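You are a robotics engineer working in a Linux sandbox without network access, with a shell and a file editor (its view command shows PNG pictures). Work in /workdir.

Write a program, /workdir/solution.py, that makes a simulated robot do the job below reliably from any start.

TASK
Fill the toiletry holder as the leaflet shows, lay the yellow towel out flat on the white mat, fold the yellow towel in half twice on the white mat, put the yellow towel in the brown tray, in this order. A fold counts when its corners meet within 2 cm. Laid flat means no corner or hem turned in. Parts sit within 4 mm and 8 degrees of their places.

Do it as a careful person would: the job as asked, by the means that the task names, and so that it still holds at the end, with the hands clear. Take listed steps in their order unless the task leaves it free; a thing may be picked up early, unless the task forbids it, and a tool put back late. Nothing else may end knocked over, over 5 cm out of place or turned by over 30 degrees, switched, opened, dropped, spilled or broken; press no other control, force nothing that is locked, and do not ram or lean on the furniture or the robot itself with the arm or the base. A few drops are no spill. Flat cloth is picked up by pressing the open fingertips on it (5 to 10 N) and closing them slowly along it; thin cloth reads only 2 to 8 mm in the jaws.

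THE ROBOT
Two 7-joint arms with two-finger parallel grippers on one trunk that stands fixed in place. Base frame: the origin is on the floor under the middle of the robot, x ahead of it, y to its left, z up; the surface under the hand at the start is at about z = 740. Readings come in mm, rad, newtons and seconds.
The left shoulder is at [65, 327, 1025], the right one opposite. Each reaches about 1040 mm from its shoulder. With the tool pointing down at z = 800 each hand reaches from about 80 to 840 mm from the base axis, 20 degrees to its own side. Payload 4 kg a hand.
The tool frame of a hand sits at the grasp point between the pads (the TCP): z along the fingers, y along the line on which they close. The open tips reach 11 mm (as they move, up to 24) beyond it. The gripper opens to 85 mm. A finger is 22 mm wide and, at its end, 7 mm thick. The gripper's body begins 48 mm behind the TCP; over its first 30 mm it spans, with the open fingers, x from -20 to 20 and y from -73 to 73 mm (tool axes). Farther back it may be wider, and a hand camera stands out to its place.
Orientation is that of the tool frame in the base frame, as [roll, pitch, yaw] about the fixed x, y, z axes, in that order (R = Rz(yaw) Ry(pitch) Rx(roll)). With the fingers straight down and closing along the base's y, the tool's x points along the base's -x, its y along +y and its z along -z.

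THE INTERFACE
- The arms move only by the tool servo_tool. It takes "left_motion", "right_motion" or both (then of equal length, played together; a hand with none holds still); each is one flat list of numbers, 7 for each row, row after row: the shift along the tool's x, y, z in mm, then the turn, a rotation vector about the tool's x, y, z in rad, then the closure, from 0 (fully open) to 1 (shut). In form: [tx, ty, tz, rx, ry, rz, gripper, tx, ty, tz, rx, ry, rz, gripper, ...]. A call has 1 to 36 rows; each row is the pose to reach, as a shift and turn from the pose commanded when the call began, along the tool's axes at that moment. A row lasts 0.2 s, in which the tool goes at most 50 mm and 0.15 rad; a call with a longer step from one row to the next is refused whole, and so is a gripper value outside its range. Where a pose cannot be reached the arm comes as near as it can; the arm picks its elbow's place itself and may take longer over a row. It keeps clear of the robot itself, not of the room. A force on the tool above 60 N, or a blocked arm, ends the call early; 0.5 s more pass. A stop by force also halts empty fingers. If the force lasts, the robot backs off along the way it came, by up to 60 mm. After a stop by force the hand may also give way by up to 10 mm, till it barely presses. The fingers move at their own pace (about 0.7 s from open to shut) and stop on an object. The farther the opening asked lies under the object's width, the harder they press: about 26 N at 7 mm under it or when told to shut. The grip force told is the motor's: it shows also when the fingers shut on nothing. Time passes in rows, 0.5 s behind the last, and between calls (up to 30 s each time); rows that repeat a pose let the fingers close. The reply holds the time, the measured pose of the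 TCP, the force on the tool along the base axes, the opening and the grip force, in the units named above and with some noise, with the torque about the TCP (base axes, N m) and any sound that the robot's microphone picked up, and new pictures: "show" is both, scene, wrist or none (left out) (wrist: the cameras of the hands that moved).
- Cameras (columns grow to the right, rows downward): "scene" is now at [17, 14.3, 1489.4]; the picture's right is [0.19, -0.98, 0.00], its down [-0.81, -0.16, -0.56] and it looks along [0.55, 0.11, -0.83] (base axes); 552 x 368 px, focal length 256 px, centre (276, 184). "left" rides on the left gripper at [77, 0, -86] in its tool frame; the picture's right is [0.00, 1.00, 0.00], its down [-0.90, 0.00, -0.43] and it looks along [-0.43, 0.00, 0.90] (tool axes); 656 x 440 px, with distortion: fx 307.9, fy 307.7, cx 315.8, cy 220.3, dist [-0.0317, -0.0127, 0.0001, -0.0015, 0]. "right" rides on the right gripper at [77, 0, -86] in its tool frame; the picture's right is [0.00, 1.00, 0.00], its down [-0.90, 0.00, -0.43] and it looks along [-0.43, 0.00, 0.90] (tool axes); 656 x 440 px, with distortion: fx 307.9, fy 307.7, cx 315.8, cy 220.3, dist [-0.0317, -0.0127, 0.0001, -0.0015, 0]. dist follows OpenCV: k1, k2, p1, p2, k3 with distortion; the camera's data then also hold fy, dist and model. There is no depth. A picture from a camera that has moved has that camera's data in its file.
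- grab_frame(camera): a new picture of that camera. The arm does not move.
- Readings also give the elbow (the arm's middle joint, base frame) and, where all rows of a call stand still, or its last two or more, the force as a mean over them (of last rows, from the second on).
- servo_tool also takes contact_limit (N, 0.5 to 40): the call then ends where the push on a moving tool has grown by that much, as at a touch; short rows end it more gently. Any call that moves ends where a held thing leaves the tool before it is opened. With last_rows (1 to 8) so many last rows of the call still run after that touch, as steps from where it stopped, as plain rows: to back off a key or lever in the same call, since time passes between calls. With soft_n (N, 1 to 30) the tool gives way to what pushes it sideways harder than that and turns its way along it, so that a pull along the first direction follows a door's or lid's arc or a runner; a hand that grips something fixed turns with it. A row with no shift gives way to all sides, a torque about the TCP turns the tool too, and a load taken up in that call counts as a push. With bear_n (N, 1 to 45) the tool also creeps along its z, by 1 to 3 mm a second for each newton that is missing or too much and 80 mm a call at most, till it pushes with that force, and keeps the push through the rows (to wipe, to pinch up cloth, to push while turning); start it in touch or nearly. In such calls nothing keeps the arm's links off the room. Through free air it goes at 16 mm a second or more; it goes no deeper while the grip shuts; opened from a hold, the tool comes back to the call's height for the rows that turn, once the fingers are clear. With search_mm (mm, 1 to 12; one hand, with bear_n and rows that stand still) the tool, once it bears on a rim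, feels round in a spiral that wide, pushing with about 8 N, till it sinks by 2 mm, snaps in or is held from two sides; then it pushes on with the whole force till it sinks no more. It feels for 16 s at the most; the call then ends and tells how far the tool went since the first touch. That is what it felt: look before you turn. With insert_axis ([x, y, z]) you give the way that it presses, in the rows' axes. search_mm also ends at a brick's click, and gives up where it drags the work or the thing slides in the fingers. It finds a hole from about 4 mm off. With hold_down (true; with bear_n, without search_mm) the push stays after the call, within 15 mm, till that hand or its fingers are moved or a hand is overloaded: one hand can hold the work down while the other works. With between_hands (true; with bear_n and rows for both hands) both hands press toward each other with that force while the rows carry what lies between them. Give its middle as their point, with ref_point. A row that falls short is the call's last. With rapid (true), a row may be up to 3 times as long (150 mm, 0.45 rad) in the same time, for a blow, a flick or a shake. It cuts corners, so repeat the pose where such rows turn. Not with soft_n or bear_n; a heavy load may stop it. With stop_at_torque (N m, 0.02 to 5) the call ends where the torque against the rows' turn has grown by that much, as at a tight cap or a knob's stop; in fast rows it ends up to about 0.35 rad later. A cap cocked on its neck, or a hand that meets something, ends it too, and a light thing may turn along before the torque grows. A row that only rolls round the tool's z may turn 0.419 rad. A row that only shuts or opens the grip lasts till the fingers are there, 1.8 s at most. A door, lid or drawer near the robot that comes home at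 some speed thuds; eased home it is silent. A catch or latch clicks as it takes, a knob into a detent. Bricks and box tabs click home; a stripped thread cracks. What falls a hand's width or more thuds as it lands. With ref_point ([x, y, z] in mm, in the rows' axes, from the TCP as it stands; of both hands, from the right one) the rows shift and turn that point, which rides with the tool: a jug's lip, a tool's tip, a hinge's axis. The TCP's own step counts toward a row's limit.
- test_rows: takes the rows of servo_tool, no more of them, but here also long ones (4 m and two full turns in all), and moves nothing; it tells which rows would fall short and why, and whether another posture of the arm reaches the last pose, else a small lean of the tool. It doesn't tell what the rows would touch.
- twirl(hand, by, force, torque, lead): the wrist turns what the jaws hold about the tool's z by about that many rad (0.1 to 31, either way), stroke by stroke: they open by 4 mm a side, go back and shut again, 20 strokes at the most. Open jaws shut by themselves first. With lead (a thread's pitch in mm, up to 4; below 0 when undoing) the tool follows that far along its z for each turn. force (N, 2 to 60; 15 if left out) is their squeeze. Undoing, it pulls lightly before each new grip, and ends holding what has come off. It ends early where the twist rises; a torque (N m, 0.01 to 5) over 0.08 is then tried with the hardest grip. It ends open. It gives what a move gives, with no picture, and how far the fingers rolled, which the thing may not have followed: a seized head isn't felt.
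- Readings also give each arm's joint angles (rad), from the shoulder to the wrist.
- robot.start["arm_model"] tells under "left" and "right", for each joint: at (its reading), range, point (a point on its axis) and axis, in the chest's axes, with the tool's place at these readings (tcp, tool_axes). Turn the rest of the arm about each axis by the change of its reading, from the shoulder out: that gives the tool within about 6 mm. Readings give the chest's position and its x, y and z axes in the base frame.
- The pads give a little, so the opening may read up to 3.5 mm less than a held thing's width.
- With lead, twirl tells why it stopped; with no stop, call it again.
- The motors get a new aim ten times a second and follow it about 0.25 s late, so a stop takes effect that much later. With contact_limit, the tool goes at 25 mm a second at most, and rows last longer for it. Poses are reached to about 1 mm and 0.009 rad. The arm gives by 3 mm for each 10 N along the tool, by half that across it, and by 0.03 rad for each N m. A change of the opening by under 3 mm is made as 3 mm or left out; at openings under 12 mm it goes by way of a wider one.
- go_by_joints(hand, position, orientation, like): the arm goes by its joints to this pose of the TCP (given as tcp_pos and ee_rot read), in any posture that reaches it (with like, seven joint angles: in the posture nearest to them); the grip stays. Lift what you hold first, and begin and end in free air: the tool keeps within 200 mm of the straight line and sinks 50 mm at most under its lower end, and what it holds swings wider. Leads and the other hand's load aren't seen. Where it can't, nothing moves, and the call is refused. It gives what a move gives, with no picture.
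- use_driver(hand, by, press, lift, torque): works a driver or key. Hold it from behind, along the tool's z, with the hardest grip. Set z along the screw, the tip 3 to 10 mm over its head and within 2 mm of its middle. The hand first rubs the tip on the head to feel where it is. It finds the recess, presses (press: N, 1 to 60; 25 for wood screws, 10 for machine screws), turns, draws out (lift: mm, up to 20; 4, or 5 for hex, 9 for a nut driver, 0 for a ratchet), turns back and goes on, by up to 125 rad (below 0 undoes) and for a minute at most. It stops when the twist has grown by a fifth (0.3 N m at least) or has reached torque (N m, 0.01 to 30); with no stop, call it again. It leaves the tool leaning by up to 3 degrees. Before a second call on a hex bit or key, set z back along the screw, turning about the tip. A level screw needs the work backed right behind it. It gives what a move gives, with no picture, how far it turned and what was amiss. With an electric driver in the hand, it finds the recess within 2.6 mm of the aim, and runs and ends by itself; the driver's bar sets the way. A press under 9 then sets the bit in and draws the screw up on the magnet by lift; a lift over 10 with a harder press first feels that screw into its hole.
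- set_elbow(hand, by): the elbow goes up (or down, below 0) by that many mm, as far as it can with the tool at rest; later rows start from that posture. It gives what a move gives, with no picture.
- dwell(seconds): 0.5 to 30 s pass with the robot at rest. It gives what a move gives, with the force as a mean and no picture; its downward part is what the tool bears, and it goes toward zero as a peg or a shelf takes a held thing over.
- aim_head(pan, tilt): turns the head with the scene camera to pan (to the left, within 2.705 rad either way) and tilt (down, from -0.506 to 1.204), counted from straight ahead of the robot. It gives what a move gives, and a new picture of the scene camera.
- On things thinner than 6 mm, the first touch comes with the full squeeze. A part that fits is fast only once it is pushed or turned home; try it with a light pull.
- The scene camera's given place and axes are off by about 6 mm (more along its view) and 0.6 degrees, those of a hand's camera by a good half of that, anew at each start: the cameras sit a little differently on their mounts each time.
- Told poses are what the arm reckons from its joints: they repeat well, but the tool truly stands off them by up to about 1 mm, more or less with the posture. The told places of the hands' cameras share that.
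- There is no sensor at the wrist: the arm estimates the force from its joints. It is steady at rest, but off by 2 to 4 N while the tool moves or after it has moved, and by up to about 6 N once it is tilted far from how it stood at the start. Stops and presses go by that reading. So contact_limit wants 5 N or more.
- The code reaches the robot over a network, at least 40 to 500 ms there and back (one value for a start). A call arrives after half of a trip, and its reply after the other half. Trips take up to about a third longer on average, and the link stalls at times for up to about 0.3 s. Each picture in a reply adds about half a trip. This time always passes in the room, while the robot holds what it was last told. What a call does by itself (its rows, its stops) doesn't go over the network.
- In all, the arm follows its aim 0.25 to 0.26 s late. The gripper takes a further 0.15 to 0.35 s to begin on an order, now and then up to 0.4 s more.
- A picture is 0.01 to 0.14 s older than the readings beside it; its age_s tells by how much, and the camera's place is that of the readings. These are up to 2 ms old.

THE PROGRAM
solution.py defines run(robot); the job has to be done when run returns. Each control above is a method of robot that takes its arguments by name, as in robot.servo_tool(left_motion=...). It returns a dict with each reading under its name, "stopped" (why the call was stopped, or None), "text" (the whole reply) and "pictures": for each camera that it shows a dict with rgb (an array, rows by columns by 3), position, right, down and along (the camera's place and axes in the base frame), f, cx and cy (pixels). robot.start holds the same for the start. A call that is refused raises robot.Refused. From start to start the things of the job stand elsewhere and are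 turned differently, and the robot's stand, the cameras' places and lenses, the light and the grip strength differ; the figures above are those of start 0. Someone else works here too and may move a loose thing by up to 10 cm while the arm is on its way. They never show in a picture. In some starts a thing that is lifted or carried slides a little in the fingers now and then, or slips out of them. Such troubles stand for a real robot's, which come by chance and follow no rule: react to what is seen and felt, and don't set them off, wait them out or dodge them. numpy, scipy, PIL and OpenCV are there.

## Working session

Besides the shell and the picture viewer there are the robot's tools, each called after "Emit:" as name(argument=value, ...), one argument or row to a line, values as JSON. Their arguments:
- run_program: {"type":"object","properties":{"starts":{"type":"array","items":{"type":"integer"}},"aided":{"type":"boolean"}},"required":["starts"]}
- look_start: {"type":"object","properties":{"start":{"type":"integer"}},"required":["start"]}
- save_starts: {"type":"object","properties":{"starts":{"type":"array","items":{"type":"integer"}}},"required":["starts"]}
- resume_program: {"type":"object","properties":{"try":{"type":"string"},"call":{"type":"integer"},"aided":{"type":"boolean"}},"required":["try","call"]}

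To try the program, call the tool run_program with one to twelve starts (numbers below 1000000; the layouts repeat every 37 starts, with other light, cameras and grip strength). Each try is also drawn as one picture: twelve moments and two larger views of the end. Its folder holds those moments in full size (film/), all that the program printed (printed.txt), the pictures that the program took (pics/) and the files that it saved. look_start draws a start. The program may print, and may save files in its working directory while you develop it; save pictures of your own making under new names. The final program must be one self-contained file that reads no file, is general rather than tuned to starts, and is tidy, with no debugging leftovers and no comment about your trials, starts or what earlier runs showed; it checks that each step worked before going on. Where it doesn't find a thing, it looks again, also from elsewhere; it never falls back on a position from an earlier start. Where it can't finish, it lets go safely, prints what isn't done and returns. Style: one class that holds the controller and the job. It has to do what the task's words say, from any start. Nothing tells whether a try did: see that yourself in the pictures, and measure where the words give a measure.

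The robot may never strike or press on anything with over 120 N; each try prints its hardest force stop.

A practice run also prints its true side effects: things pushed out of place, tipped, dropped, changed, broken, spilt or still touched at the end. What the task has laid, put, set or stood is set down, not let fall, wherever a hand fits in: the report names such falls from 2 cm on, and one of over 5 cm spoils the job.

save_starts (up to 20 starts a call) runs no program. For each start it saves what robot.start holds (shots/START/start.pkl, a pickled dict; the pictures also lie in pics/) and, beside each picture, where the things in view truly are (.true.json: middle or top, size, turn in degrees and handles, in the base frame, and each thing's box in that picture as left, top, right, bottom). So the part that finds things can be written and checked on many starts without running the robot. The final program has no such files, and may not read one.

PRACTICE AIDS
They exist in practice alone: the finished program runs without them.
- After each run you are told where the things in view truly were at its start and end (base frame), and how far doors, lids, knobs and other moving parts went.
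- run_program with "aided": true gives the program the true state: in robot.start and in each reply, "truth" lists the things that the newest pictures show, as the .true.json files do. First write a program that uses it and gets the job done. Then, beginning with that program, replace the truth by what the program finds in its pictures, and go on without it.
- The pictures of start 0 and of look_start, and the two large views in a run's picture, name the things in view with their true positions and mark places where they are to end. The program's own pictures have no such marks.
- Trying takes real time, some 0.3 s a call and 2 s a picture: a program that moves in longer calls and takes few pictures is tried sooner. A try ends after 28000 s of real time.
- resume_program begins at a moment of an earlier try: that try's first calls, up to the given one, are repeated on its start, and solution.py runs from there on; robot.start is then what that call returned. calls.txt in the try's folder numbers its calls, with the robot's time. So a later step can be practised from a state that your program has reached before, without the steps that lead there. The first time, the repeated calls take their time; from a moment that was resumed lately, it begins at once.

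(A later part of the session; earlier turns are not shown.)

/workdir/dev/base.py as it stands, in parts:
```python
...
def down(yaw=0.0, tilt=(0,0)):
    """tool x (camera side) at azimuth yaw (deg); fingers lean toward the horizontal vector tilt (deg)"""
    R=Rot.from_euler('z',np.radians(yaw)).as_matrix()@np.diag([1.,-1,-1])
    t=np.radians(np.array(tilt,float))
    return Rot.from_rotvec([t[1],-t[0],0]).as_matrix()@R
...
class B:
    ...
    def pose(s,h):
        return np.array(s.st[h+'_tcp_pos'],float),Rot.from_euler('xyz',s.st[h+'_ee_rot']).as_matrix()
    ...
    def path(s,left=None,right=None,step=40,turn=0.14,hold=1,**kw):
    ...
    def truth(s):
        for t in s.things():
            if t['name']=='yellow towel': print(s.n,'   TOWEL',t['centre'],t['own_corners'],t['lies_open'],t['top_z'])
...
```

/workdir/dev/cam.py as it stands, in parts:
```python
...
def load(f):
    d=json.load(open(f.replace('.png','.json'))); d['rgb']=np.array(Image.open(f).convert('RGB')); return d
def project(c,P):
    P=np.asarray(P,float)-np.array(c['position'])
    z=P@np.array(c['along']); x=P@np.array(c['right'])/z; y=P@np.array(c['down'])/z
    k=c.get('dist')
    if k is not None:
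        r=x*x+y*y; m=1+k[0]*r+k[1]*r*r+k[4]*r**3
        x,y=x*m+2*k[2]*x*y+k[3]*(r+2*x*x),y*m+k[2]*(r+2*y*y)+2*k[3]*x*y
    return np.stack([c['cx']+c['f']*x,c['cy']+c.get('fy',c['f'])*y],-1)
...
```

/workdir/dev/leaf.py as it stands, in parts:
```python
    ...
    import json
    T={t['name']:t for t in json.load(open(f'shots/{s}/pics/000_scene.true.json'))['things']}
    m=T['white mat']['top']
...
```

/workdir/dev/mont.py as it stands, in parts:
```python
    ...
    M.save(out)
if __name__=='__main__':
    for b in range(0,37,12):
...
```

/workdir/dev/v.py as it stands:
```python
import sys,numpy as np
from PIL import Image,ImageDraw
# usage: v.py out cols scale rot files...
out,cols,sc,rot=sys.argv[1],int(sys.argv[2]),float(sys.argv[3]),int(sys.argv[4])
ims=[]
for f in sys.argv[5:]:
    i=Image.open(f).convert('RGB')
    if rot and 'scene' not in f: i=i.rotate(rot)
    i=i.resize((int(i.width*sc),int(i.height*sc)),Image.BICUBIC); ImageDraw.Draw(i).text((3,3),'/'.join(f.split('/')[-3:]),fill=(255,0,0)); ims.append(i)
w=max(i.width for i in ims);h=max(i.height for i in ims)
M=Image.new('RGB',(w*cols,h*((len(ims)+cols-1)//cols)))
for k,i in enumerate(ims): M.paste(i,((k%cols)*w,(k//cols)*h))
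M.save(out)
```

View /workdir/dev/a.png

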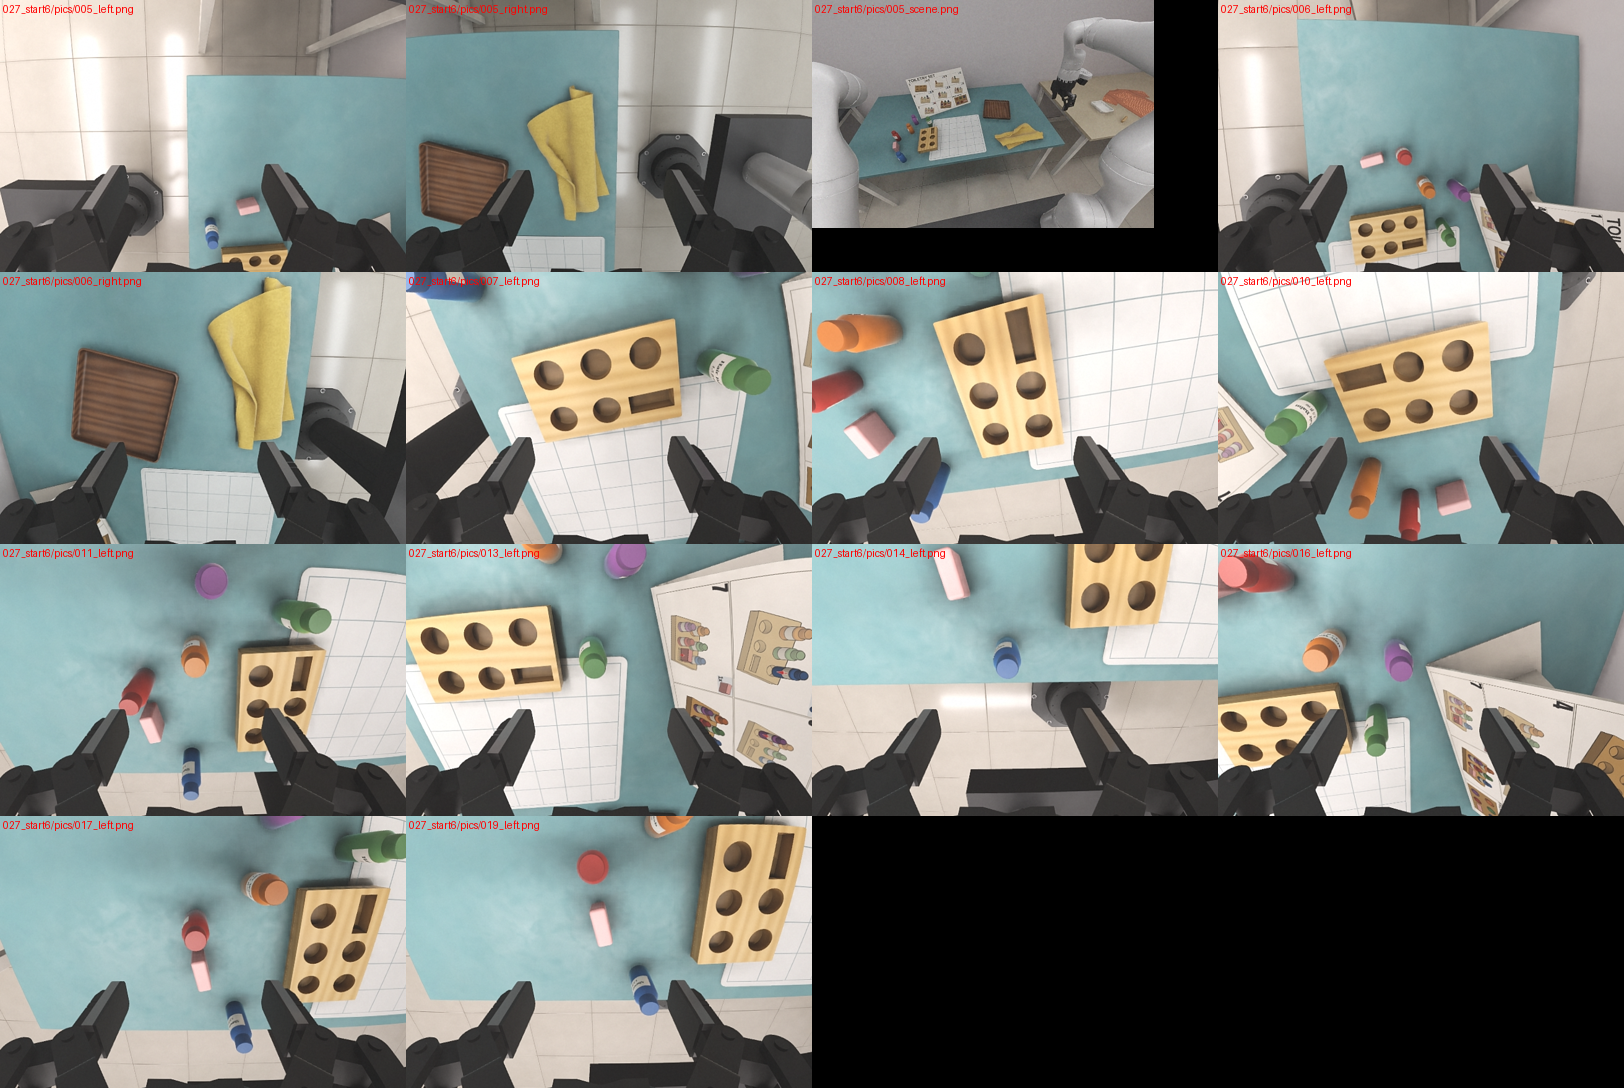

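```bash
cd /workdir; cat > dev/col.py <<'E'
import sys,glob; sys.path.insert(0,'dev')
from cam import *
np.set_printoptions(precision=2,suppress=True,linewidth=200)
def samp(c,P):
    P=np.array(P,float).reshape(-1,3); uv=project(c,P); z=(P-np.array(c['position']))@np.array(c['along'])
    h,w=c['rgb'].shape[:2]
    ok=(uv[:,0]>2)&(uv[:,0]<w-3)&(uv[:,1]>2)&(uv[:,1]<(h-3 if 'dist' not in c or c['dist'] is None else 265))&(z>0)
    if ok.sum()<0.3*len(P): return None
    u=uv[ok].round().astype(int); return c['rgb'][u[:,1],u[:,0]].astype(float)
for cam in ('scene','left','right'):
  print(cam)
  for i in range(0,37,3):
    c=load(f'shots/{i}/pics/000_{cam}.png'); T=json.load(open(f'shots/{i}/pics/000_scene.true.json'))['things']
    m=[t for t in T if t['name']=='white mat'][0]['top']
    X,Y=np.meshgrid(np.arange(-150,150,7),np.arange(-150,100,7))
    s=samp(c,np.stack([X+m[0],Y+m[1],X*0+742],-1))
    X,Y=np.meshgrid(np.arange(-170,300,7),np.arange(-500,600,7))
    t=samp(c,np.stack([X+m[0],Y+m[1],X*0+740],-1))
    if s is None or t is None: continue
    t=t[(t[:,1]>t[:,0]*1.1)&(t[:,2]>t[:,0]*1.05)]
    M=np.median(s[s.sum(1)>=np.percentile(s.sum(1),60)],0); Tt=np.median(t,0)
    print(i,M,Tt,Tt/M,M/M[1],Tt/Tt[1])
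E
python3 dev/col.py
```

```text
scene
0 [167. 173. 169.] [ 77. 104. 103.] [0.46 0.6  0.61] [0.97 1.   0.98] [0.74 1.   0.99]
3 [177. 173. 168.] [ 81. 103. 103.] [0.46 0.6  0.61] [1.02 1.   0.97] [0.79 1.   1.  ]
6 [185. 186. 184.] [ 89. 117. 120.] [0.48 0.63 0.65] [0.99 1.   0.99] [0.76 1.   1.03]
9 [188. 164. 146.] [56. 66. 79.] [0.3  0.4  0.54] [1.15 1.   0.89] [0.85 1.   1.2 ]
12 [166. 162. 156.] [75. 95. 94.] [0.45 0.59 0.6 ] [1.02 1.   0.96] [0.79 1.   0.99]
15 [200. 191. 179.] [ 92. 113. 109.] [0.46 0.59 0.61] [1.05 1.   0.94] [0.81 1.   0.96]
18 [198. 198. 193.] [ 95. 123. 123.] [0.48 0.62 0.64] [1.   1.   0.97] [0.77 1.   1.  ]
21 [176. 174. 162.] [ 80. 103.  98.] [0.45 0.59 0.6 ] [1.01 1.   0.93] [0.78 1.   0.95]
24 [180. 172. 156.] [ 85. 105.  96.] [0.47 0.61 0.62] [1.05 1.   0.91] [0.81 1.   0.91]
27 [190. 190. 186.] [ 92. 119. 119.] [0.48 0.63 0.64] [1.   1.   0.98] [0.77 1.   1.  ]
30 [209. 202. 195.] [ 96. 120. 120.] [0.46 0.59 0.62] [1.03 1.   0.97] [0.8 1.  1. ]
33 [181. 176. 167.] [ 82. 103.  99.] [0.45 0.59 0.59] [1.03 1.   0.95] [0.8  1.   0.96]
36 [177. 173. 166.] [ 83. 106. 103.] [0.47 0.61 0.62] [1.02 1.   0.96] [0.78 1.   0.97]
left
0 [210. 202. 188.] [103. 128. 120.] [0.49 0.63 0.64] [1.04 1.   0.93] [0.8  1.   0.94]
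3 [171. 182. 185.] [ 82. 115. 120.] [0.48 0.63 0.65] [0.94 1.   1.02] [0.71 1.   1.04]
9 [200. 190. 178.] [101. 123. 116.] [0.51 0.65 0.65] [1.05 1.   0.94] [0.82 1.   0.94]
12 [210. 205. 195.] [105. 133. 130.] [0.5  0.65 0.67] [1.02 1.   0.95] [0.79 1.   0.98]
15 [218. 218. 214.] [109. 140. 141.] [0.5  0.64 0.66] [1.   1.   0.98] [0.78 1.   1.01]
18 [196. 203. 204.] [104. 140. 145.] [0.53 0.69 0.71] [0.97 1.   1.  ] [0.74 1.   1.04]
21 [170. 171. 163.] [ 81. 106. 102.] [0.48 0.62 0.63] [0.99 1.   0.95] [0.76 1.   0.96]
24 [206. 200. 183.] [107. 134. 123.] [0.52 0.67 0.67] [1.03 1.   0.92] [0.8  1.   0.92]
27 [200. 198. 195.] [100. 128. 130.] [0.5  0.65 0.67] [1.01 1.   0.98] [0.78 1.   1.02]
30 [234. 219. 210.] [119. 142. 140.] [0.51 0.65 0.67] [1.07 1.   0.96] [0.84 1.   0.99]
33 [184. 175. 168.] [ 97. 119. 116.] [0.53 0.68 0.69] [1.05 1.   0.96] [0.82 1.   0.97]
36 [194. 196. 194.] [ 95. 124. 125.] [0.49 0.63 0.64] [0.99 1.   0.99] [0.77 1.   1.01]
right
3 [211. 201. 196.] [100. 123. 123.] [0.47 0.61 0.63] [1.05 1.   0.98] [0.81 1.   1.  ]
9 [192. 184. 173.] [ 89. 109. 103.] [0.46 0.59 0.6 ] [1.04 1.   0.94] [0.82 1.   0.94]
12 [211. 211. 205.] [101. 129. 127.] [0.48 0.61 0.62] [1.   1.   0.97] [0.78 1.   0.98]
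15 [210. 204. 201.] [103. 127. 127.] [0.49 0.62 0.63] [1.03 1.   0.99] [0.81 1.   1.  ]
18 [190. 190. 186.] [ 93. 121. 120.] [0.49 0.64 0.65] [1.   1.   0.98] [0.77 1.   0.99]
21 [197. 197. 185.] [ 91. 117. 111.] [0.46 0.59 0.6 ] [1.   1.   0.94] [0.78 1.   0.95]
27 [190. 184. 180.] [ 87. 109. 108.] [0.46 0.59 0.6 ] [1.03 1.   0.98] [0.8  1.   0.99]
30 [225. 231. 233.] [111. 146. 151.] [0.49 0.63 0.65] [0.97 1.   1.01] [0.76 1.   1.03]
33 [202. 189. 178.] [ 98. 118. 112.] [0.49 0.62 0.63] [1.07 1.   0.94] [0.83 1.   0.95]
36 [208. 210. 205.] [ 92. 119. 119.] [0.44 0.57 0.58] [0.99 1.   0.98] [0.77 1.   1.  ]
```

```bash
cd /workdir; cat > dev/col2.py <<'E'
import sys,glob; sys.path.insert(0,'dev')
from cam import *
np.set_printoptions(precision=2,suppress=True,linewidth=200)
for s in (1,2,3,4,5,6):
    out=[]
    for f in sorted(glob.glob(f'runs/027_start{s}/pics/*left.png')):
        c=load(f); t=c['rgb'].reshape(-1,3).astype(float)
        t=t[(t[:,1]>t[:,0]*1.13)&(t[:,2]>t[:,1]*0.85)&(t[:,2]<t[:,1]*1.15)&(t[:,1]>50)]
        out.append('%d,%d,%d'%tuple(np.median(t,0)))
    print(s,' '.join(out))
E
python3 dev/col2.py; python3 dev/v.py dev/a.png 3 0.9 0 shots/9/pics/000_scene.png runs/027_start[1-5]/pics/005_scene.png
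```

```text
1 104,133,124 106,135,126 106,134,125 111,141,131 112,139,129 105,134,125 123,152,141 112,140,130 101,126,117 132,163,152 111,137,128 93,116,107
2 114,136,129 102,122,116 104,124,117 95,114,107 99,117,110 94,113,107 105,122,115 115,134,126 122,142,134 108,126,119 109,127,120 119,139,132
3 83,116,121 84,117,122 84,116,121 79,110,115 86,113,118 78,109,114 89,119,125 73,99,104 88,118,123 93,125,130 81,110,114 83,113,118
4 110,135,131 106,129,126 113,136,132 106,130,126 112,133,128 100,123,119 113,135,130 109,129,125 118,141,136 102,123,118 109,130,126 120,143,138
5 87,117,118 102,136,138 117,154,155 111,149,150 125,165,166 112,151,152 121,160,161 120,156,157 125,163,164 120,155,156 120,157,158 112,147,147
6 137,176,178 128,164,166 122,155,157 120,151,152 155,189,191 134,167,169 146,180,182 123,153,155 165,201,203 123,155,157 148,184,186 155,193,195
```

View /workdir/dev/a.png

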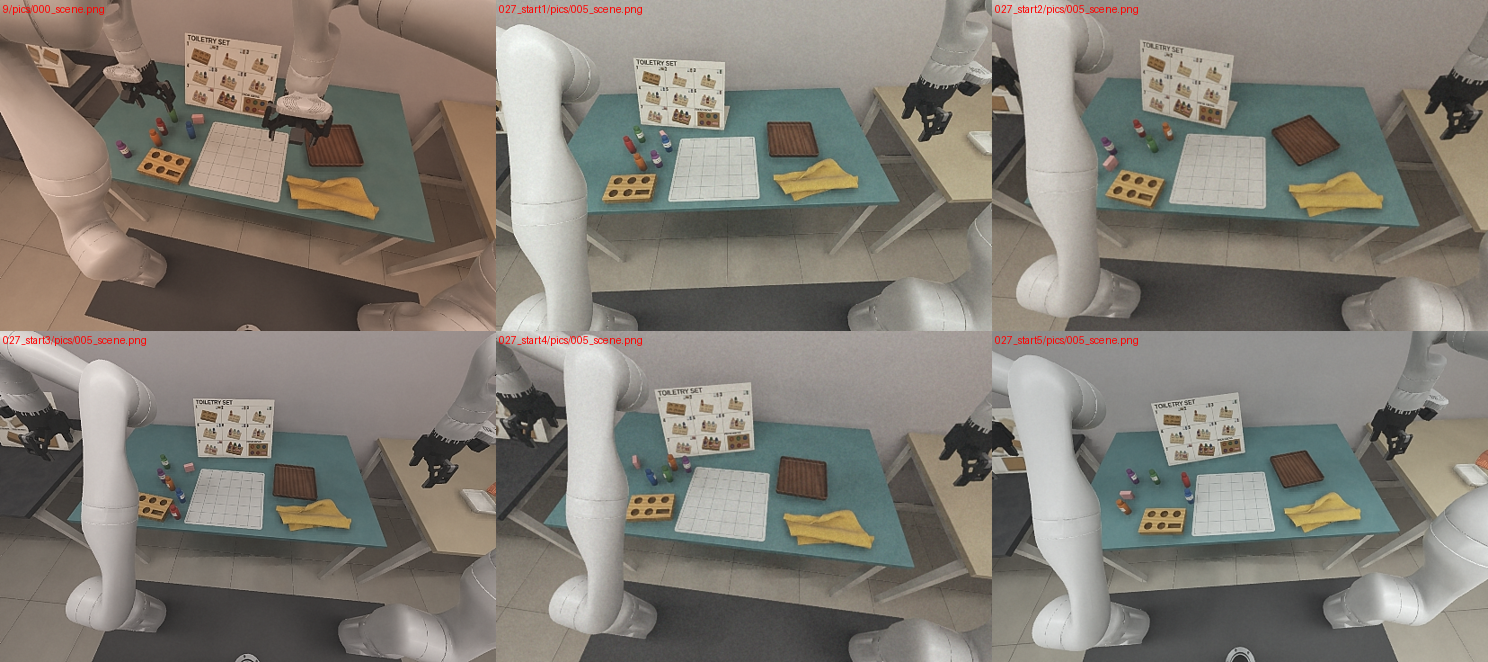

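```bash
cd /workdir; cat > dev/bg.py <<'E'
import sys,glob; sys.path.insert(0,'dev')
from cam import *
ims=[]
for s in (6,1,5):
  T=json.load(open(f'runs/027_start{s}/truth.json'))
  L=[]
  for f in sorted(glob.glob(f'runs/027_start{s}/pics/*left.png'))[3:]:
    c=load(f)
    for t in T:
        if 'bottle' in t['name'] or 'soap' in t['name']:
            p=np.array(t['centre']); d=p-np.array(c['position']); el=np.degrees(np.arctan2(-d[2],np.hypot(d[0],d[1])))
            uv=project(c,[[p[0],p[1],740],[p[0],p[1],826]])
            if (uv>30).all() and (uv[:,0]<626).all() and (uv[:,1]<250).all(): L.append((el,f,p))
  L.sort(key=lambda a:a[0])
  for el,f,p in L[:2]:
    c=load(f); d=p-np.array(c['position']); v=np.array([-d[1],d[0],0]); v/=-np.linalg.norm(v)
    Z,V=np.meshgrid(np.arange(850,715,-0.25),np.arange(-30,30,0.25),indexing='ij')
    P=np.array([p[0],p[1],0])+V[...,None]*v+Z[...,None]*np.array([0,0,1.])
    uv=project(c,P).astype(np.float32); im=cv2.remap(c['rgb'],uv[...,0],uv[...,1],cv2.INTER_CUBIC)
    for z in range(0,100,10): r=int((850-740-z)*4); cv2.line(im,(0,r),(30,r),(255,0,0)); cv2.putText(im,str(z),(0,r-2),0,.35,(255,0,0))
    a=np.linspace(0,6.283,60)
    def circ(r,z,col):
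        Q=np.stack([p[0]+r*np.cos(a),p[1]+r*np.sin(a),740+z+0*a],-1)-np.array(c['position']); n=np.array([d[0],d[1],0]); 
        Q=np.array(c['position'])+Q*((n@n)/(Q@n))[:,None]
        for q in Q: cv2.circle(im,(int(((q-p)@v+30)*4),int((850-q[2])*4)),0,col)
    circ(16,0,(0,0,0)); circ(16,66,(0,0,0)); circ(11,86,(0,0,0))
    cv2.putText(im,'%d'%el,(200,12),0,.4,(255,0,0)); ims.append(im)
Image.fromarray(np.hstack(ims)).save('dev/a.png')
E
python3 dev/bg.py
```

```text
(no output)
```

View /workdir/dev/a.png

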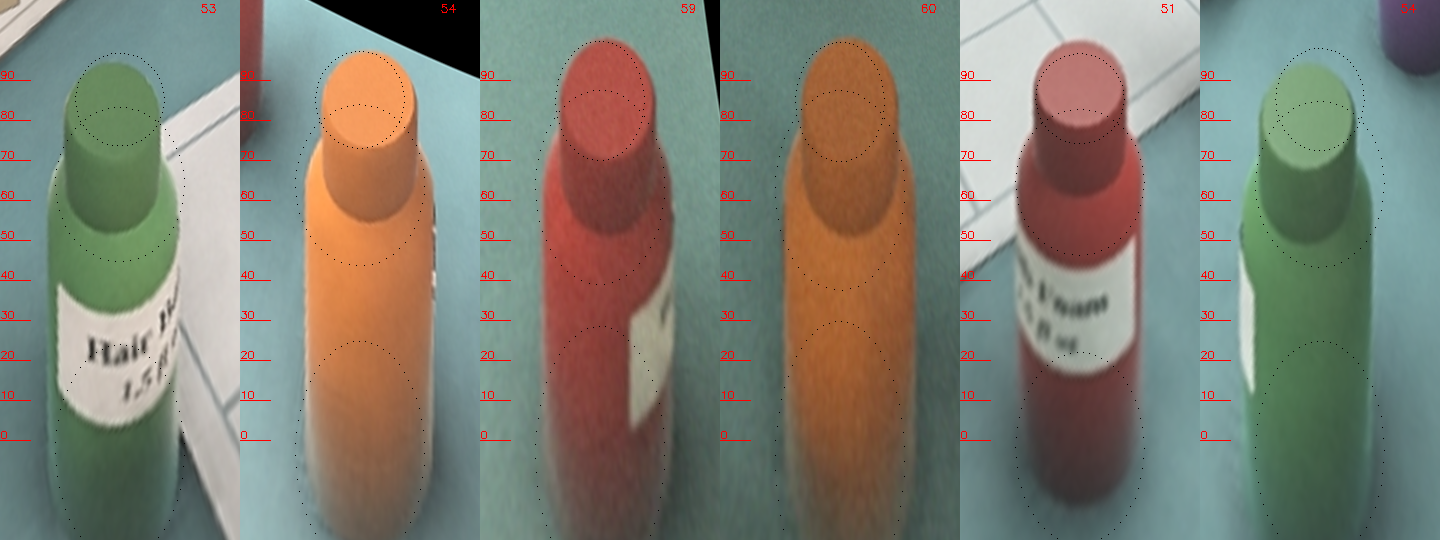

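```bash
cd /workdir; cat > dev/col3.py <<'E'
import sys,glob; sys.path.insert(0,'dev')
from cam import *
np.set_printoptions(precision=2,suppress=True,linewidth=200)
def gain(c):
    X,Y=np.meshgrid(np.arange(400,950,6.),np.arange(-600,750,6.)); P=np.stack([X,Y,X*0+740],-1).reshape(-1,3)
    uv=project(c,P); d=(P-np.array(c['position'])); z=d@np.array(c['along']); h,w=c['rgb'].shape[:2]
    ok=(uv[:,0]>2)&(uv[:,0]<w-3)&(uv[:,1]>2)&(uv[:,1]<h-3)&(z>0.5*np.linalg.norm(d,axis=1))
    u=uv[ok].round().astype(int); s=cv2.blur(c['rgb'],(3,3))[u[:,1],u[:,0]].astype(float); s=s[s[:,1]>60]
    r=s[:,0]/s[:,1]; s=s[r<np.percentile(r,15)+0.05]
    return np.array([94,122,124])/np.median(s,0)
S={}
def add(k,c,im,P):
    P=np.array(P,float).reshape(-1,3); uv=project(c,P); d=P-np.array(c['position']); z=d@np.array(c['along']); h,w=im.shape[:2]
    ok=(uv[:,0]>2)&(uv[:,0]<w-3)&(uv[:,1]>2)&(uv[:,1]<265)&(z>0.5*np.linalg.norm(d,axis=1))
    u=uv[ok].round().astype(int); S.setdefault(k,[]).append(im[u[:,1],u[:,0]])
rng=np.random.default_rng(0)
def do(c,T,g):
    im=c['rgb']*g
    for t in T:
        n=t['name']
        if 'bottle' in n:
            add(n.split()[0],c,im,np.array(t['centre'])+np.c_[rng.uniform(-5,5,(12,2)),rng.uniform(25,43,12)])
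        elif 'soap' in n: add('pink',c,im,np.array(t['centre'])+np.c_[rng.uniform(-4,4,(12,2)),rng.uniform(0,20,12)])
        elif 'holder' in n:
            a=np.radians(t['yaw']); add('wood',c,im,np.array(t['centre'])+rng.uniform(-80,80,12)[:,None]*[np.cos(a),np.sin(a),0]+[0,0,14])
        elif 'towel' in n: add('towel',c,im,np.array(t['centre'])+np.c_[rng.uniform(-50,50,(22,2)),np.zeros(22)])
        elif 'tray' in n and 'top' in t: add('tray',c,im,np.array(t['top'])+np.c_[rng.uniform(-65,65,(22,2)),np.zeros(22)])
        elif 'mat' in n: add('mat',c,im,np.array(t['top'])+np.c_[rng.uniform(-120,100,(12,2)),np.zeros(12)]); add('table',c,im,np.array(t['top'])+np.c_[rng.uniform(-120,160,12),rng.uniform(180,500,12),np.zeros(12)])
for s in range(1,7):
    T=json.load(open(f'runs/027_start{s}/truth.json'))
    for h in('left','right'):
        F=sorted(glob.glob(f'runs/027_start{s}/pics/*{h}.png')); g=gain(load(F[2]))
        for f in F: do(load(f),T,g)
for s in range(37):
    T=json.load(open(f'shots/{s}/pics/000_scene.true.json'))['things']
    for h in('left','right'):
        c=load(f'shots/{s}/pics/000_{h}.png'); do(c,T,gain(c))
out=np.full((700,1440,3),255,np.uint8)
cols=dict(orange=(255,120,0),green=(0,160,0),blue=(0,0,255),purple=(150,0,200),red=(220,0,0),pink=(255,130,190),wood=(170,150,60),towel=(200,220,0),tray=(70,30,10),mat=(150,150,150),table=(0,190,190))
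for k,v in S.items():
    v=np.vstack(v).astype(np.float32); hsv=cv2.cvtColor(v[None]/255,cv2.COLOR_RGB2HSV)[0]; H=(hsv[:,0]+90)%360
    print(k,len(v),'H',np.percentile(H,[5,25,50,75,95])-90,'S',np.percentile(hsv[:,1],[5,25,50,75,95]),'V',np.percentile(hsv[:,2],[5,50,95]))
    for a,b,cc in zip(H,hsv[:,1],hsv[:,2]):
        cv2.circle(out,(int(a*4),int(350-b*350)),1,cols[k]); cv2.circle(out,(int(a*4),int(700-cc*300)),1,cols[k])
for a in range(-90,270,15): cv2.putText(out,str(a),((a+90)*4-8,12),0,.35,(0,0,0)); cv2.line(out,((a+90)*4,14),((a+90)*4,24),(0,0,0))
Image.fromarray(out).save('dev/a.png')
E
python3 dev/col3.py
```

```text
wood 947 H [35.13 37.19 38.38 39.47 42.09] S [0.33 0.37 0.4  0.42 0.45] V [0.65 0.73 0.79]
orange 454 H [21.42 22.49 23.36 24.67 26.75] S [0.39 0.43 0.59 0.62 0.64] V [0.45 0.62 0.74]
green 441 H [108.27 110.14 112.24 113.98 118.76] S [0.19 0.26 0.29 0.31 0.32] V [0.31 0.43 0.56]
blue 596 H [215.79 216.93 217.65 218.34 219.77] S [0.32 0.42 0.47 0.5  0.52] V [0.36 0.5  0.64]
purple 606 H [-71.48 -68.32 -66.72 -64.83 -62.18] S [0.2  0.26 0.31 0.33 0.34] V [0.34 0.47 0.6 ]
red 450 H [1.15 2.26 2.83 3.39 4.17] S [0.37 0.45 0.54 0.57 0.58] V [0.35 0.57 0.66]
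pink 526 H [-3.46 -0.53  1.18  3.06  6.3 ] S [0.11 0.16 0.19 0.21 0.25] V [0.44 0.76 0.83]
towel 1103 H [37.81 40.64 43.27 44.58 46.38] S [0.44 0.49 0.51 0.53 0.55] V [0.52 0.69 0.78]
mat 942 H [-34.31  35.52 101.11 185.34 234.55] S [0.   0.01 0.02 0.02 0.04] V [0.63 0.73 0.81]
table 934 H [ 22.01  77.5  182.4  184.58 187.99] S [0.17 0.22 0.24 0.26 0.44] V [0.3  0.49 0.74]
tray 256 H [17.3  19.34 20.57 21.76 23.81] S [0.33 0.36 0.39 0.41 0.43] V [0.32 0.39 0.46]
```

View /workdir/dev/a.png

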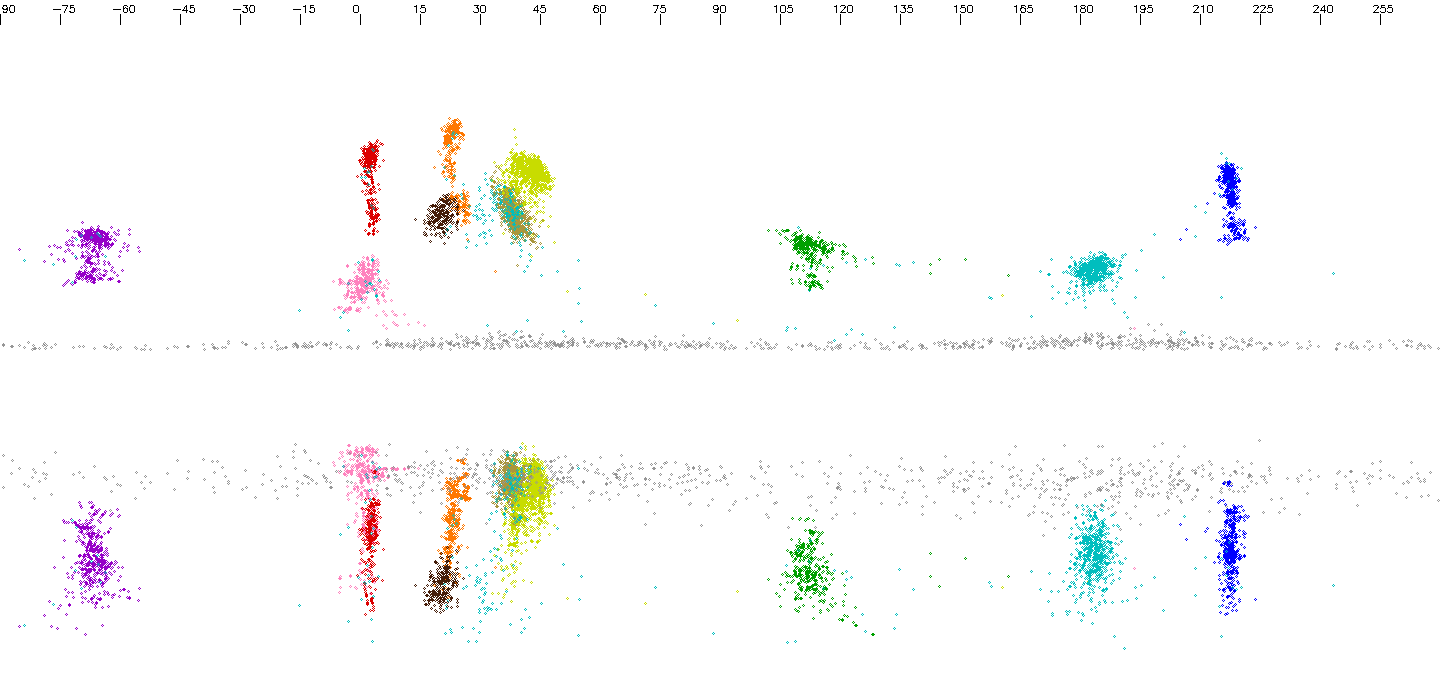

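```bash
mkdir -p /workdir/src; cd /workdir; cat > src/a_head.py <<'E'
"""Fill the toiletry holder, then spread the towel on the mat, fold it twice and put it in the tray.

Lengths are in mm and angles in degrees. A hand's pose is [x, y, z, yaw, lean x, lean y, opening]:
the place of its shut fingertips, the bearing of its camera, and the way the fingers lean from
straight down.
"""
import cv2
import numpy as np
from scipy.optimize import least_squares
from scipy.spatial.transform import Rotation

HANDS = ("left", "right")
SHOULDER = {"left": np.array([60.0, 330.0, 1025.0]), "right": np.array([60.0, -330.0, 1025.0])}
FULL_OPENING = 85.3
TIP = 24.0  # from the TCP to the shut fingertips
CAMERA = np.array([77.0, 0.0, -86.0 - TIP])  # from the shut fingertips, in the tool's axes
UP = np.array([0.0, 0.0, 1.0])

TABLE = 740.0
TABLE_RGB = np.array([0.37, 0.48, 0.487])  # in white light
TOWEL = 290.0
HOLDER_SIZE = (176.0, 112.0, 28.0)
SOAP_SIZE = (50.0, 20.0, 45.0)
MAT_SIZE = (340.0, 350.0, 2.0)
TRAY_SIZE = (215.0, 215.0, 24.0)
BOTTLE_RINGS = (((13, -43), (16, -39), (16, 15), (15, 19), (12.5, 23)), ((11.75, 23), (11.75, 43)))

# The leaflet's steps, with each part's place in the holder as seen from above.
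LEAFLET = {"orange": (-54, 28), "green": (0, 28), "blue": (54, 28),
           "purple": (-54, -28), "red": (0, -28), "soap": (54, -28)}

# Hue, its tolerance, least and most saturation, least brightness.
COLOURS = {"orange": (22, 6, 0.36, 1, 0.3), "green": (112, 28, 0.15, 1, 0.2), "blue": (218, 13, 0.27, 1, 0.2),
           "purple": (293, 30, 0.13, 1, 0.2), "red": (2, 10, 0.31, 1, 0.2), "soap": (0, 17, 0.07, 0.31, 0.36),
           "holder": (38, 8, 0.22, 0.56, 0.5), "tray": (20, 12, 0.2, 0.55, 0.15), "mat": (0, 180, 0, 0.09, 0.5),
           "towel": (43, 13, 0.3, 1, 0.2)}


class Setback(Exception):
    """A step did not come out as it should."""


def unit(v):
    return np.asarray(v, float) / max(np.linalg.norm(v), 1e-9)


def heading(angle):
    return np.array([np.cos(np.radians(angle)), np.sin(np.radians(angle))])


def bearing(v):
    return np.degrees(np.arctan2(v[1], v[0]))


def across(v):
    return np.array([-v[1], v[0]])


def wrap(angle, period=360.0):
    return (angle + period / 2) % period - period / 2


def turn(rotation_vector):
    return Rotation.from_rotvec(np.radians(rotation_vector)).as_matrix()


def frame(pose):
    """The tool's axes at a pose."""
    return turn([pose[5], -pose[4], 0]) @ turn(pose[3] * UP) @ np.diag([1.0, -1.0, -1.0])


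def ring(radius, z, count=36):
    return np.array([[*(radius * heading(a)), z] for a in np.arange(count) * 360 / count])


def rounded_box(size, radius, flat=False):
    """Points whose hull is a box with round edges; with flat, only its upright edges are round."""
    corners = np.array([[x, y, z] for x in (-1, 1) for y in (-1, 1) for z in (-1, 1)])
    inner = np.array(size) / 2 - radius * np.array([1, 1, 0 if flat else 1])
    levels = (0,) if flat else (-1, -0.7, 0, 0.7, 1)
    ball = np.vstack([ring(radius * np.sqrt(1 - s * s), radius * s, 8) for s in levels])
    return ((corners * inner)[:, None] + ball).reshape(-1, 3)


class Job:
    def __init__(self, robot):
        self.robot = robot
        self.state = dict(robot.start)
        self.opening = {h: FULL_OPENING for h in HANDS}
        self.gain = {}
        self.mount = {camera: np.zeros(6) for camera in (*HANDS, "scene")}
        self.seen = {}
        self.filled = []
        self.shapes = {name: [np.vstack([ring(*r) for r in part]) for part in BOTTLE_RINGS] for name in LEAFLET}
        self.shapes.update(soap=[rounded_box(SOAP_SIZE, 2.5)], holder=[rounded_box(HOLDER_SIZE, 2, True)],
                           mat=[rounded_box(MAT_SIZE, 12, True)], tray=[rounded_box(TRAY_SIZE, 10, True)])

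E
cat > src/c_vision.py <<'E'
    # ---------------------------------------------------------------- cameras

    def look(self, camera):
        reply = self.robot.grab_frame(camera=camera)
        self.state.update(reply)
        return self.view_of(camera, reply["pictures"][camera])

    def view_of(self, camera, picture):
        """A picture in white light, with its camera's data."""
        dist = picture.get("dist")
        view = {"camera": camera, "origin": np.array(picture["position"], float),
                "axes": np.array([picture[k] for k in ("right", "down", "along")], float).T,
                "focal": np.array([picture["f"], picture.get("fy") or picture["f"]], float),
                "centre": np.array([picture["cx"], picture["cy"]], float),
                "dist": np.zeros(5) if dist is None else np.array(dist, float)}
        rgb = cv2.GaussianBlur(np.asarray(picture["rgb"], np.float32) / 255, (0, 0), 0.6)
        if camera not in self.gain:
            table = self.from_above(view, rgb, (650, 50), 600, TABLE, 8).reshape(-1, 3)
            table = table[table[:, 1] > 0.24]
            redness = table[:, 0] / table[:, 1]
            self.gain[camera] = TABLE_RGB / np.median(table[redness < np.percentile(redness, 8) + 0.05], axis=0)
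        view["rgb"] = (rgb * self.gain[camera]).astype(np.float32)
        view["hsv"] = cv2.cvtColor(view["rgb"], cv2.COLOR_RGB2HSV)
        return view

    def lens(self, view, mount=None):
        """The camera's place and axes, corrected for how it sits on its mount."""
        mount = self.mount[view["camera"]] if mount is None else mount
        return view["origin"] + view["axes"] @ mount[:3], view["axes"] @ turn(mount[3:])

    def project(self, view, points, mount=None):
        origin, axes = self.lens(view, mount)
        local = (points - origin) @ axes
        x, y = np.moveaxis(local[..., :2] / np.maximum(local[..., 2:], 1e-3), -1, 0).clip(-1.6, 1.6)
        k1, k2, p1, p2, k3 = view["dist"]
        r = np.minimum(x * x + y * y, 2.0)
        radial = 1 + r * (k1 + r * (k2 + r * k3))
        return view["centre"] + view["focal"] * np.stack(
            [x * radial + 2 * p1 * x * y + p2 * (r + 2 * x * x), y * radial + p1 * (r + 2 * y * y) + 2 * p2 * x * y], -1)

    def onto(self, view, pixel, z):
        """Where the ray through a pixel meets the level z."""
        origin, axes = self.lens(view)
        flat = ((np.asarray(pixel, float) - view["centre"]) / view["focal"]).reshape(1, 1, 2)
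        ray = axes @ np.append(cv2.undistortPoints(flat, np.eye(3), view["dist"]), 1)
        return origin + ray * (z - origin[2]) / min(ray[2], -1e-3)

    @staticmethod
    def sample(image, pixels, outside=0.0):
        return cv2.remap(np.asarray(image, np.float32), pixels.astype(np.float32), None, cv2.INTER_LINEAR,
                         borderMode=cv2.BORDER_CONSTANT, borderValue=(outside,) * 3)

    def from_above(self, view, image, middle, half, z, scale, outside=0.0):
        """The image laid on the level z; columns run along x and rows along y."""
        steps = np.arange(-round(half / scale), round(half / scale) + 1) * scale
        x, y = np.meshgrid(middle[0] + steps, middle[1] + steps)
        return self.sample(image, self.project(view, np.stack([x, y, np.full_like(x, z, float)], -1)), outside)

    @staticmethod
    def mask(view, name):
        hue, tolerance, pale, strong, dark = COLOURS[name]
        h, s, v = np.moveaxis(view["hsv"], -1, 0)
        return (abs(wrap(h - hue)) <= tolerance) & (s >= pale) & (s <= strong) & (v >= dark)

    @staticmethod
    def likeness(view, name):
        """An image that drops at the outline of the named thing."""
        rgb = view["rgb"]
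        if name == "mat":
            return rgb[..., 0] / 2
        chroma = rgb.max(-1) - rgb.min(-1)
        off = np.radians(abs(wrap(view["hsv"][..., 0] - COLOURS[name][0])))
        if name in ("holder", "towel", "tray"):
            return chroma * np.cos(off)
        return np.maximum(chroma * (np.cos(off) - 1.5 * np.sin(off)), -0.02)

    # ---------------------------------------------------------------- finding rigid things

    @staticmethod
    def rests(name):
        """The ways in which a thing can lie on the table."""
        if name == "soap":
            faces, yaws = ([0, 0, 0], [90, 0, 0], [0, 90, 0]), range(0, 180, 12)
        elif name in LEAFLET:
            return [np.eye(3)] + [turn(a * UP) @ turn([0, 90, 0]) for a in range(0, 360, 12)]
        else:
            faces, yaws = ([0, 0, 0],), {"holder": range(0, 360, 4), "tray": range(-45, 45, 4),
                                         "mat": range(-12, 13, 3)}[name]
        return [turn(a * UP) @ turn(face) for face in faces for a in yaws]

    @staticmethod
    def recess(name):
        """The rim of a part's recess, in the holder's frame."""
        if name == "soap":
            rim = np.array([[26, 11, 0], [-26, 11, 0], [-26, -11, 0], [26, -11, 0]])
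        else:
            rim = ring(17, 0)
        return rim + [*LEAFLET[name], HOLDER_SIZE[2] / 2]

    def spot(self, view, name, near=None, within=160, rests=None, lift=0.0):
        """The place and turn at which the thing's silhouette best covers its colour, or None."""
        mask = self.mask(view, name)
        blobs = cv2.morphologyEx(mask.astype(np.uint8), cv2.MORPH_CLOSE, np.ones((5, 5)))
        _, _, stats, middles = cv2.connectedComponentsWithStats(blobs)
        hidden = (view["hsv"][..., 2] < 0.22) & (view["hsv"][..., 1] < 0.25)
        evidence = np.where(hidden, 0.3, mask)
        cloud = np.vstack(self.shapes[name])
        size = np.linalg.norm(cloud, axis=1).max()
        origin = self.lens(view)[0]
        best, tried = (0.4, None), 0
        for i in np.argsort(-stats[1:, cv2.CC_STAT_AREA])[:12] + 1:
            guess = self.onto(view, middles[i], TABLE + lift + min(cloud[:, 2].max(), 40))
            area = stats[i, cv2.CC_STAT_AREA] * (np.linalg.norm(guess - origin) / view["focal"][0]) ** 2
            astray = near is not None and np.linalg.norm(guess[:2] - near[:2]) > within
            if astray or not (280 < guess[0] < 1050 and abs(guess[1]) < 850) or area < 0.08 * size ** 2:
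                continue
            scale = max(size / 45, 1.5)
            shown = self.from_above(view, evidence, guess, 3 * size, guess[2], scale, 0.3)
            for rest in self.rests(name) if rests is None else rests:
                place = np.append(guess[:2], TABLE + lift - (cloud @ rest.T)[:, 2].min())
                stencil = self.stencil(name, place, rest, origin, guess[2], scale, round(2 * size / scale))
                _, score, _, at = cv2.minMaxLoc(cv2.matchTemplate(shown, stencil, cv2.TM_CCORR))
                if score > best[0]:
                    shift = (np.array(at) - (len(shown) - len(stencil)) / 2) * scale
                    best = (score, {"place": place + [*shift, 0], "turn": rest, "score": score})
            tried += 1
            if tried == 4:
                break
        return best[1]

    def stencil(self, name, place, rest, origin, z, scale, half):
        """Weights for a thing's shadow on the level z, cast from the camera: plus inside, minus around."""
        def fill(points, value):
            rays = place + points @ rest.T - origin
            shadow = (origin + rays * (z - origin[2]) / rays[:, 2:])[:, :2]
            corners = np.round(((shadow - place[:2]) / scale + half) * 8).astype(np.int32)
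            cv2.fillConvexPoly(inside, cv2.convexHull(corners), value, shift=3)

        inside = np.zeros((2 * half + 1, 2 * half + 1), np.uint8)
        for part in self.shapes[name]:
            fill(part[part[:, 2] > 0] if name == "holder" else part, 1)
        around = cv2.dilate(inside, np.ones((9, 9)))
        if name == "holder":
            for part in LEAFLET:
                fill(self.recess(part), 0)
        around -= inside
        return (inside / max(inside.sum(), 1) - around / max(around.sum(), 1)).astype(np.float32)

    def outline(self, view, name, place, rest):
        """Points of the thing, in its own frame, that lie on its outline, with the outline's outward normals."""
        def trace(cloud, sign=1):
            pixels = self.project(view, place + cloud @ rest.T)
            hull = cv2.convexHull(pixels.astype(np.float32), returnPoints=False).ravel()
            for a, b in zip(hull, np.roll(hull, -1)):
                side = pixels[b] - pixels[a]
                count = int(min(np.linalg.norm(side), 600) / 3) + 1
                for t in (np.arange(count) + 0.5) / count:
                    points.append(cloud[a] + t * (cloud[b] - cloud[a]))
                    normals.append(-sign * unit(across(side)))
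            return pixels[hull].astype(np.float32)

        points, normals = [], []
        hulls = [trace(part) for part in self.shapes[name]]
        pixels = self.project(view, place + np.array(points) @ rest.T)
        keep = [all(cv2.pointPolygonTest(hull, tuple(p), True) < 0.5 for hull in hulls) for p in pixels]
        if name == "holder":
            for part in LEAFLET:
                if part not in self.filled:
                    trace(self.recess(part), -1)
        points, normals = np.array(points), np.array(normals)
        keep = np.append(keep, np.ones(len(points) - len(keep), bool))
        if name in LEAFLET and name != "soap":
            keep &= points[:, 2] > -30  # the glossy foot mirrors the table
        return points[keep], normals[keep]

    def edges(self, view, name, pixels, normals, reach):
        """For each pixel: how far along its normal the thing's edge lies, and how clear it is (0 to 1)."""
        steps = np.arange(-reach - 1, reach + 1.1, 0.5)
        rays = pixels[:, None] + steps[:, None] * normals[:, None]
        profile = self.sample(self.likeness(view, name), rays, np.nan)
        drop = np.nan_to_num(profile[:, :-4] - profile[:, 4:])
        rows, k = np.arange(len(drop)), drop[:, 1:-1].argmax(1) + 1
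        before, peak, after = drop[rows, k - 1], drop[rows, k], drop[rows, k + 1]
        offset = steps[k + 2] + np.clip(0.25 * (after - before) / np.maximum(2 * peak - before - after, 1e-6), -0.5, 0.5)
        within = self.sample(self.mask(view, name), (pixels + (offset - 3)[:, None] * normals)[None])[0] > 0.5
        beyond = self.sample(view["hsv"], (pixels + (offset + 3)[:, None] * normals)[None])[0]
        finger = (beyond[:, 2] < 0.27) & (beyond[:, 1] < 0.18)
        clear = within & ~finger & (peak >= np.maximum(before, after)) & (peak > 0.015)
        return offset, clear * np.minimum(peak / 0.06, 1)

    def fit(self, views, name, thing, loose=(20, 20, 1, 0.3, 0.3, 10), calibrate=False, reaches=(7, 4, 2.5, 2.5)):
        """Lay the thing's outline on the edges in the views; loose tells how far place and turn may give."""
        camera = views[0]["camera"]
        spread = np.array([*loose, 0.5] + ([3, 3, 3, 0.4, 0.4, 0.4] if calibrate else []), float)

        def unpack(x):
            change = x * spread
            return (thing["place"] + change[:3], turn(change[3:6]) @ thing["turn"], change[6],
                    change[7:] if calibrate else None)

        def misfit(x):
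            place, rest, swell, mount = unpack(x)
            return np.concatenate([x * 1.5] + [
                weight * (((self.project(view, place + points @ rest.T, mount) - goal) * normals).sum(1) + swell)
                for view, points, normals, goal, weight in marks])

        x = np.zeros(len(spread))
        for reach in reaches:
            place, rest = unpack(x)[:2]
            marks, total = [], 0
            for view in views:
                points, normals = self.outline(view, name, place, rest)
                pixels = self.project(view, place + points @ rest.T)
                offset, weight = self.edges(view, name, pixels, normals, reach)
                good = weight > 0
                marks.append((view, points[good], normals[good], (pixels + offset[:, None] * normals)[good], weight[good]))
                total += len(points)
            x = least_squares(misfit, x, loss="cauchy", f_scale=max(reach / 3, 0.8), diff_step=1e-3, max_nfev=15).x
            if calibrate:
                self.mount[camera] = unpack(x)[3]
        place, rest = unpack(x)[:2]
        return dict(thing, place=place, turn=rest, support=(abs(misfit(x)[len(x):]) < 1).sum() / max(total, 1))

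    def find(self, view, name, near=None, **hints):
        thing = self.spot(view, name, near, **hints)
        return thing and self.fit([view], name, thing)

E
cat > dev/tv.py <<'E'
import sys,glob,time,json; sys.path.insert(0,'dev')
from cam import load
from PIL import Image
exec(open('src/a_head.py').read()+open('src/c_vision.py').read())
np.set_printoptions(precision=2,suppress=True,linewidth=200)
class R: start={}
def tname(t):
    n=t['name']
    if 'bottle' in n: return n.split()[0]
    for k in ('soap','holder','mat','tray'):
        if k in n: return k
def draw(j,v,name,t,im):
    P,N=j.outline(v,name,t['place'],t['turn'])
    for p in j.project(v,t['place']+P@t['turn'].T):
        if 0<=p[0]<im.shape[1]-1 and 0<=p[1]<im.shape[0]-1: im[int(round(p[1])),int(round(p[0]))]=(0,0,0) if name!='tray' else (255,255,0)
if __name__=='__main__':
  for s in map(int,sys.argv[1:]):
    T={tname(t):t for t in json.load(open(f'runs/027_start{s}/truth.json'))}
    j=Job(R); F=sorted(glob.glob(f'runs/027_start{s}/pics/*left.png'))
    j.view_of('left',load(F[2])); V=[j.view_of('left',load(f)) for f in F]
    t0=time.time(); H=j.find(V[4],'holder'); print('holder',H['place']-T['holder']['centre'],wrap(bearing(H['turn'][:,0])-T['holder']['yaw']),H['score'],H['support'],time.time()-t0)
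    t0=time.time(); H=j.fit(V[3:6],'holder',H,loose=(20,20,1.5,.7,.7,10),calibrate=True,reaches=(14,8,4,2.5,2.5)); print('cal',H['place']-T['holder']['centre'],wrap(bearing(H['turn'][:,0])-T['holder']['yaw']),H['turn'][:,2],H['support'],j.mount['left'],time.time()-t0)
    ims=[]
    for k,v in enumerate(V[:3]+V[6:]):
        im=(v['rgb'].clip(0,1)*255).astype(np.uint8); out=[]; t0=time.time()
        for n in list(LEAFLET)+['holder','mat']:
            t=j.find(v,n)
            if t:
                e=t['place'][:2]-np.array(T[n].get('centre',T[n].get('top')))[:2]; draw(j,v,n,t,im)
                out.append('%s%s(%.1f,%.1f s%.2f u%.2f%s)'%(n[:3],'' if t['turn'][2,2]>.9 else '-LYING',*e,t['score'],t['support'],' y%.0f'%wrap(bearing(t['turn'][:,0])-T[n]['yaw'],180) if n in('soap','holder') else ''))
        print(k,' '.join(out),'%.1fs'%(time.time()-t0)); ims.append(im)
    Image.fromarray(np.vstack([np.hstack(ims[i:i+3]) for i in (0,3,6)])).save('dev/a.png')
E
python3 dev/tv.py 6
```

```text
holder [ 1.6   0.04 -1.22] 0.40681698713288483 0.6934565901756287 0.8169014084507042 0.4596400260925293
cal [-0.67 -0.27 -1.15] 0.30450960978319586 [-0.    0.03  1.  ] 0.9174573055028463 [0.26 4.09 0.92 0.49 0.12 0.15] 0.6412250995635986
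0 blu(-2.0,3.2 s0.67 u0.75) soa(-2.3,1.4 s0.72 u0.61 y-0) hol(2.2,-2.8 s0.46 u0.42 y1) 0.9s
1 blu(-0.2,3.1 s0.65 u0.68) soa(-0.0,1.7 s0.87 u1.00 y-0) mat(-369.7,657.5 s0.44 u0.17) 0.8s
2 ora(0.4,1.5 s0.60 u0.87) gre(-0.1,1.3 s0.68 u0.80) pur(0.4,1.1 s0.79 u0.93) red(0.1,0.3 s0.67 u0.97) soa-LYING(0.2,1.0 s0.87 u0.75 y-68) hol(0.4,0.2 s0.86 u0.84 y0) 2.1s
3 ora(1.1,-0.3 s0.67 u0.76) gre(0.2,-0.3 s0.74 u0.70) blu(1.9,-0.8 s0.65 u0.76) pur(0.3,-0.4 s0.91 u0.97) red(-3.6,0.9 s0.74 u0.64) soa(0.6,-1.4 s0.77 u0.80 y-0) hol(-0.6,-1.0 s0.66 u0.63 y0) mat(1.0,16.9 s0.43 u0.25) 1.9s
4 gre(-0.5,-0.4 s0.74 u0.78) pur(-0.5,-0.2 s0.66 u0.51) hol(-1.2,-0.5 s0.66 u0.67 y0) mat(0.9,0.2 s0.61 u0.52) 2.2s
5 blu(-0.0,-0.4 s0.72 u0.77) soa(-0.6,-0.7 s0.61 u0.72 y-0) hol(0.3,-0.4 s0.45 u0.48 y0) 1.0s
6 ora(0.7,-0.2 s0.62 u0.70) gre-LYING(-2.0,-36.6 s0.81 u0.59) pur(-0.2,0.3 s0.75 u0.74) red(-3.8,-0.8 s0.70 u0.49) hol(-0.7,-1.0 s0.56 u0.50 y0) 2.4s
7 ora(-0.0,-3.5 s0.64 u0.97) gre-LYING(4.0,-28.3 s0.70 u0.24) blu(1.4,-0.1 s0.65 u0.74) red(0.3,-0.8 s0.74 u0.82) soa-LYING(2.0,-0.8 s0.80 u0.75 y83) hol(-0.0,-1.0 s0.85 u0.79 y0) 1.8s
8 blu(0.6,-0.2 s0.67 u0.73) red(-0.3,-0.6 s0.92 u1.00) soa-LYING(1.0,-0.8 s0.88 u0.90 y75) hol(-0.0,-0.9 s0.87 u0.90 y0) 1.5s
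```

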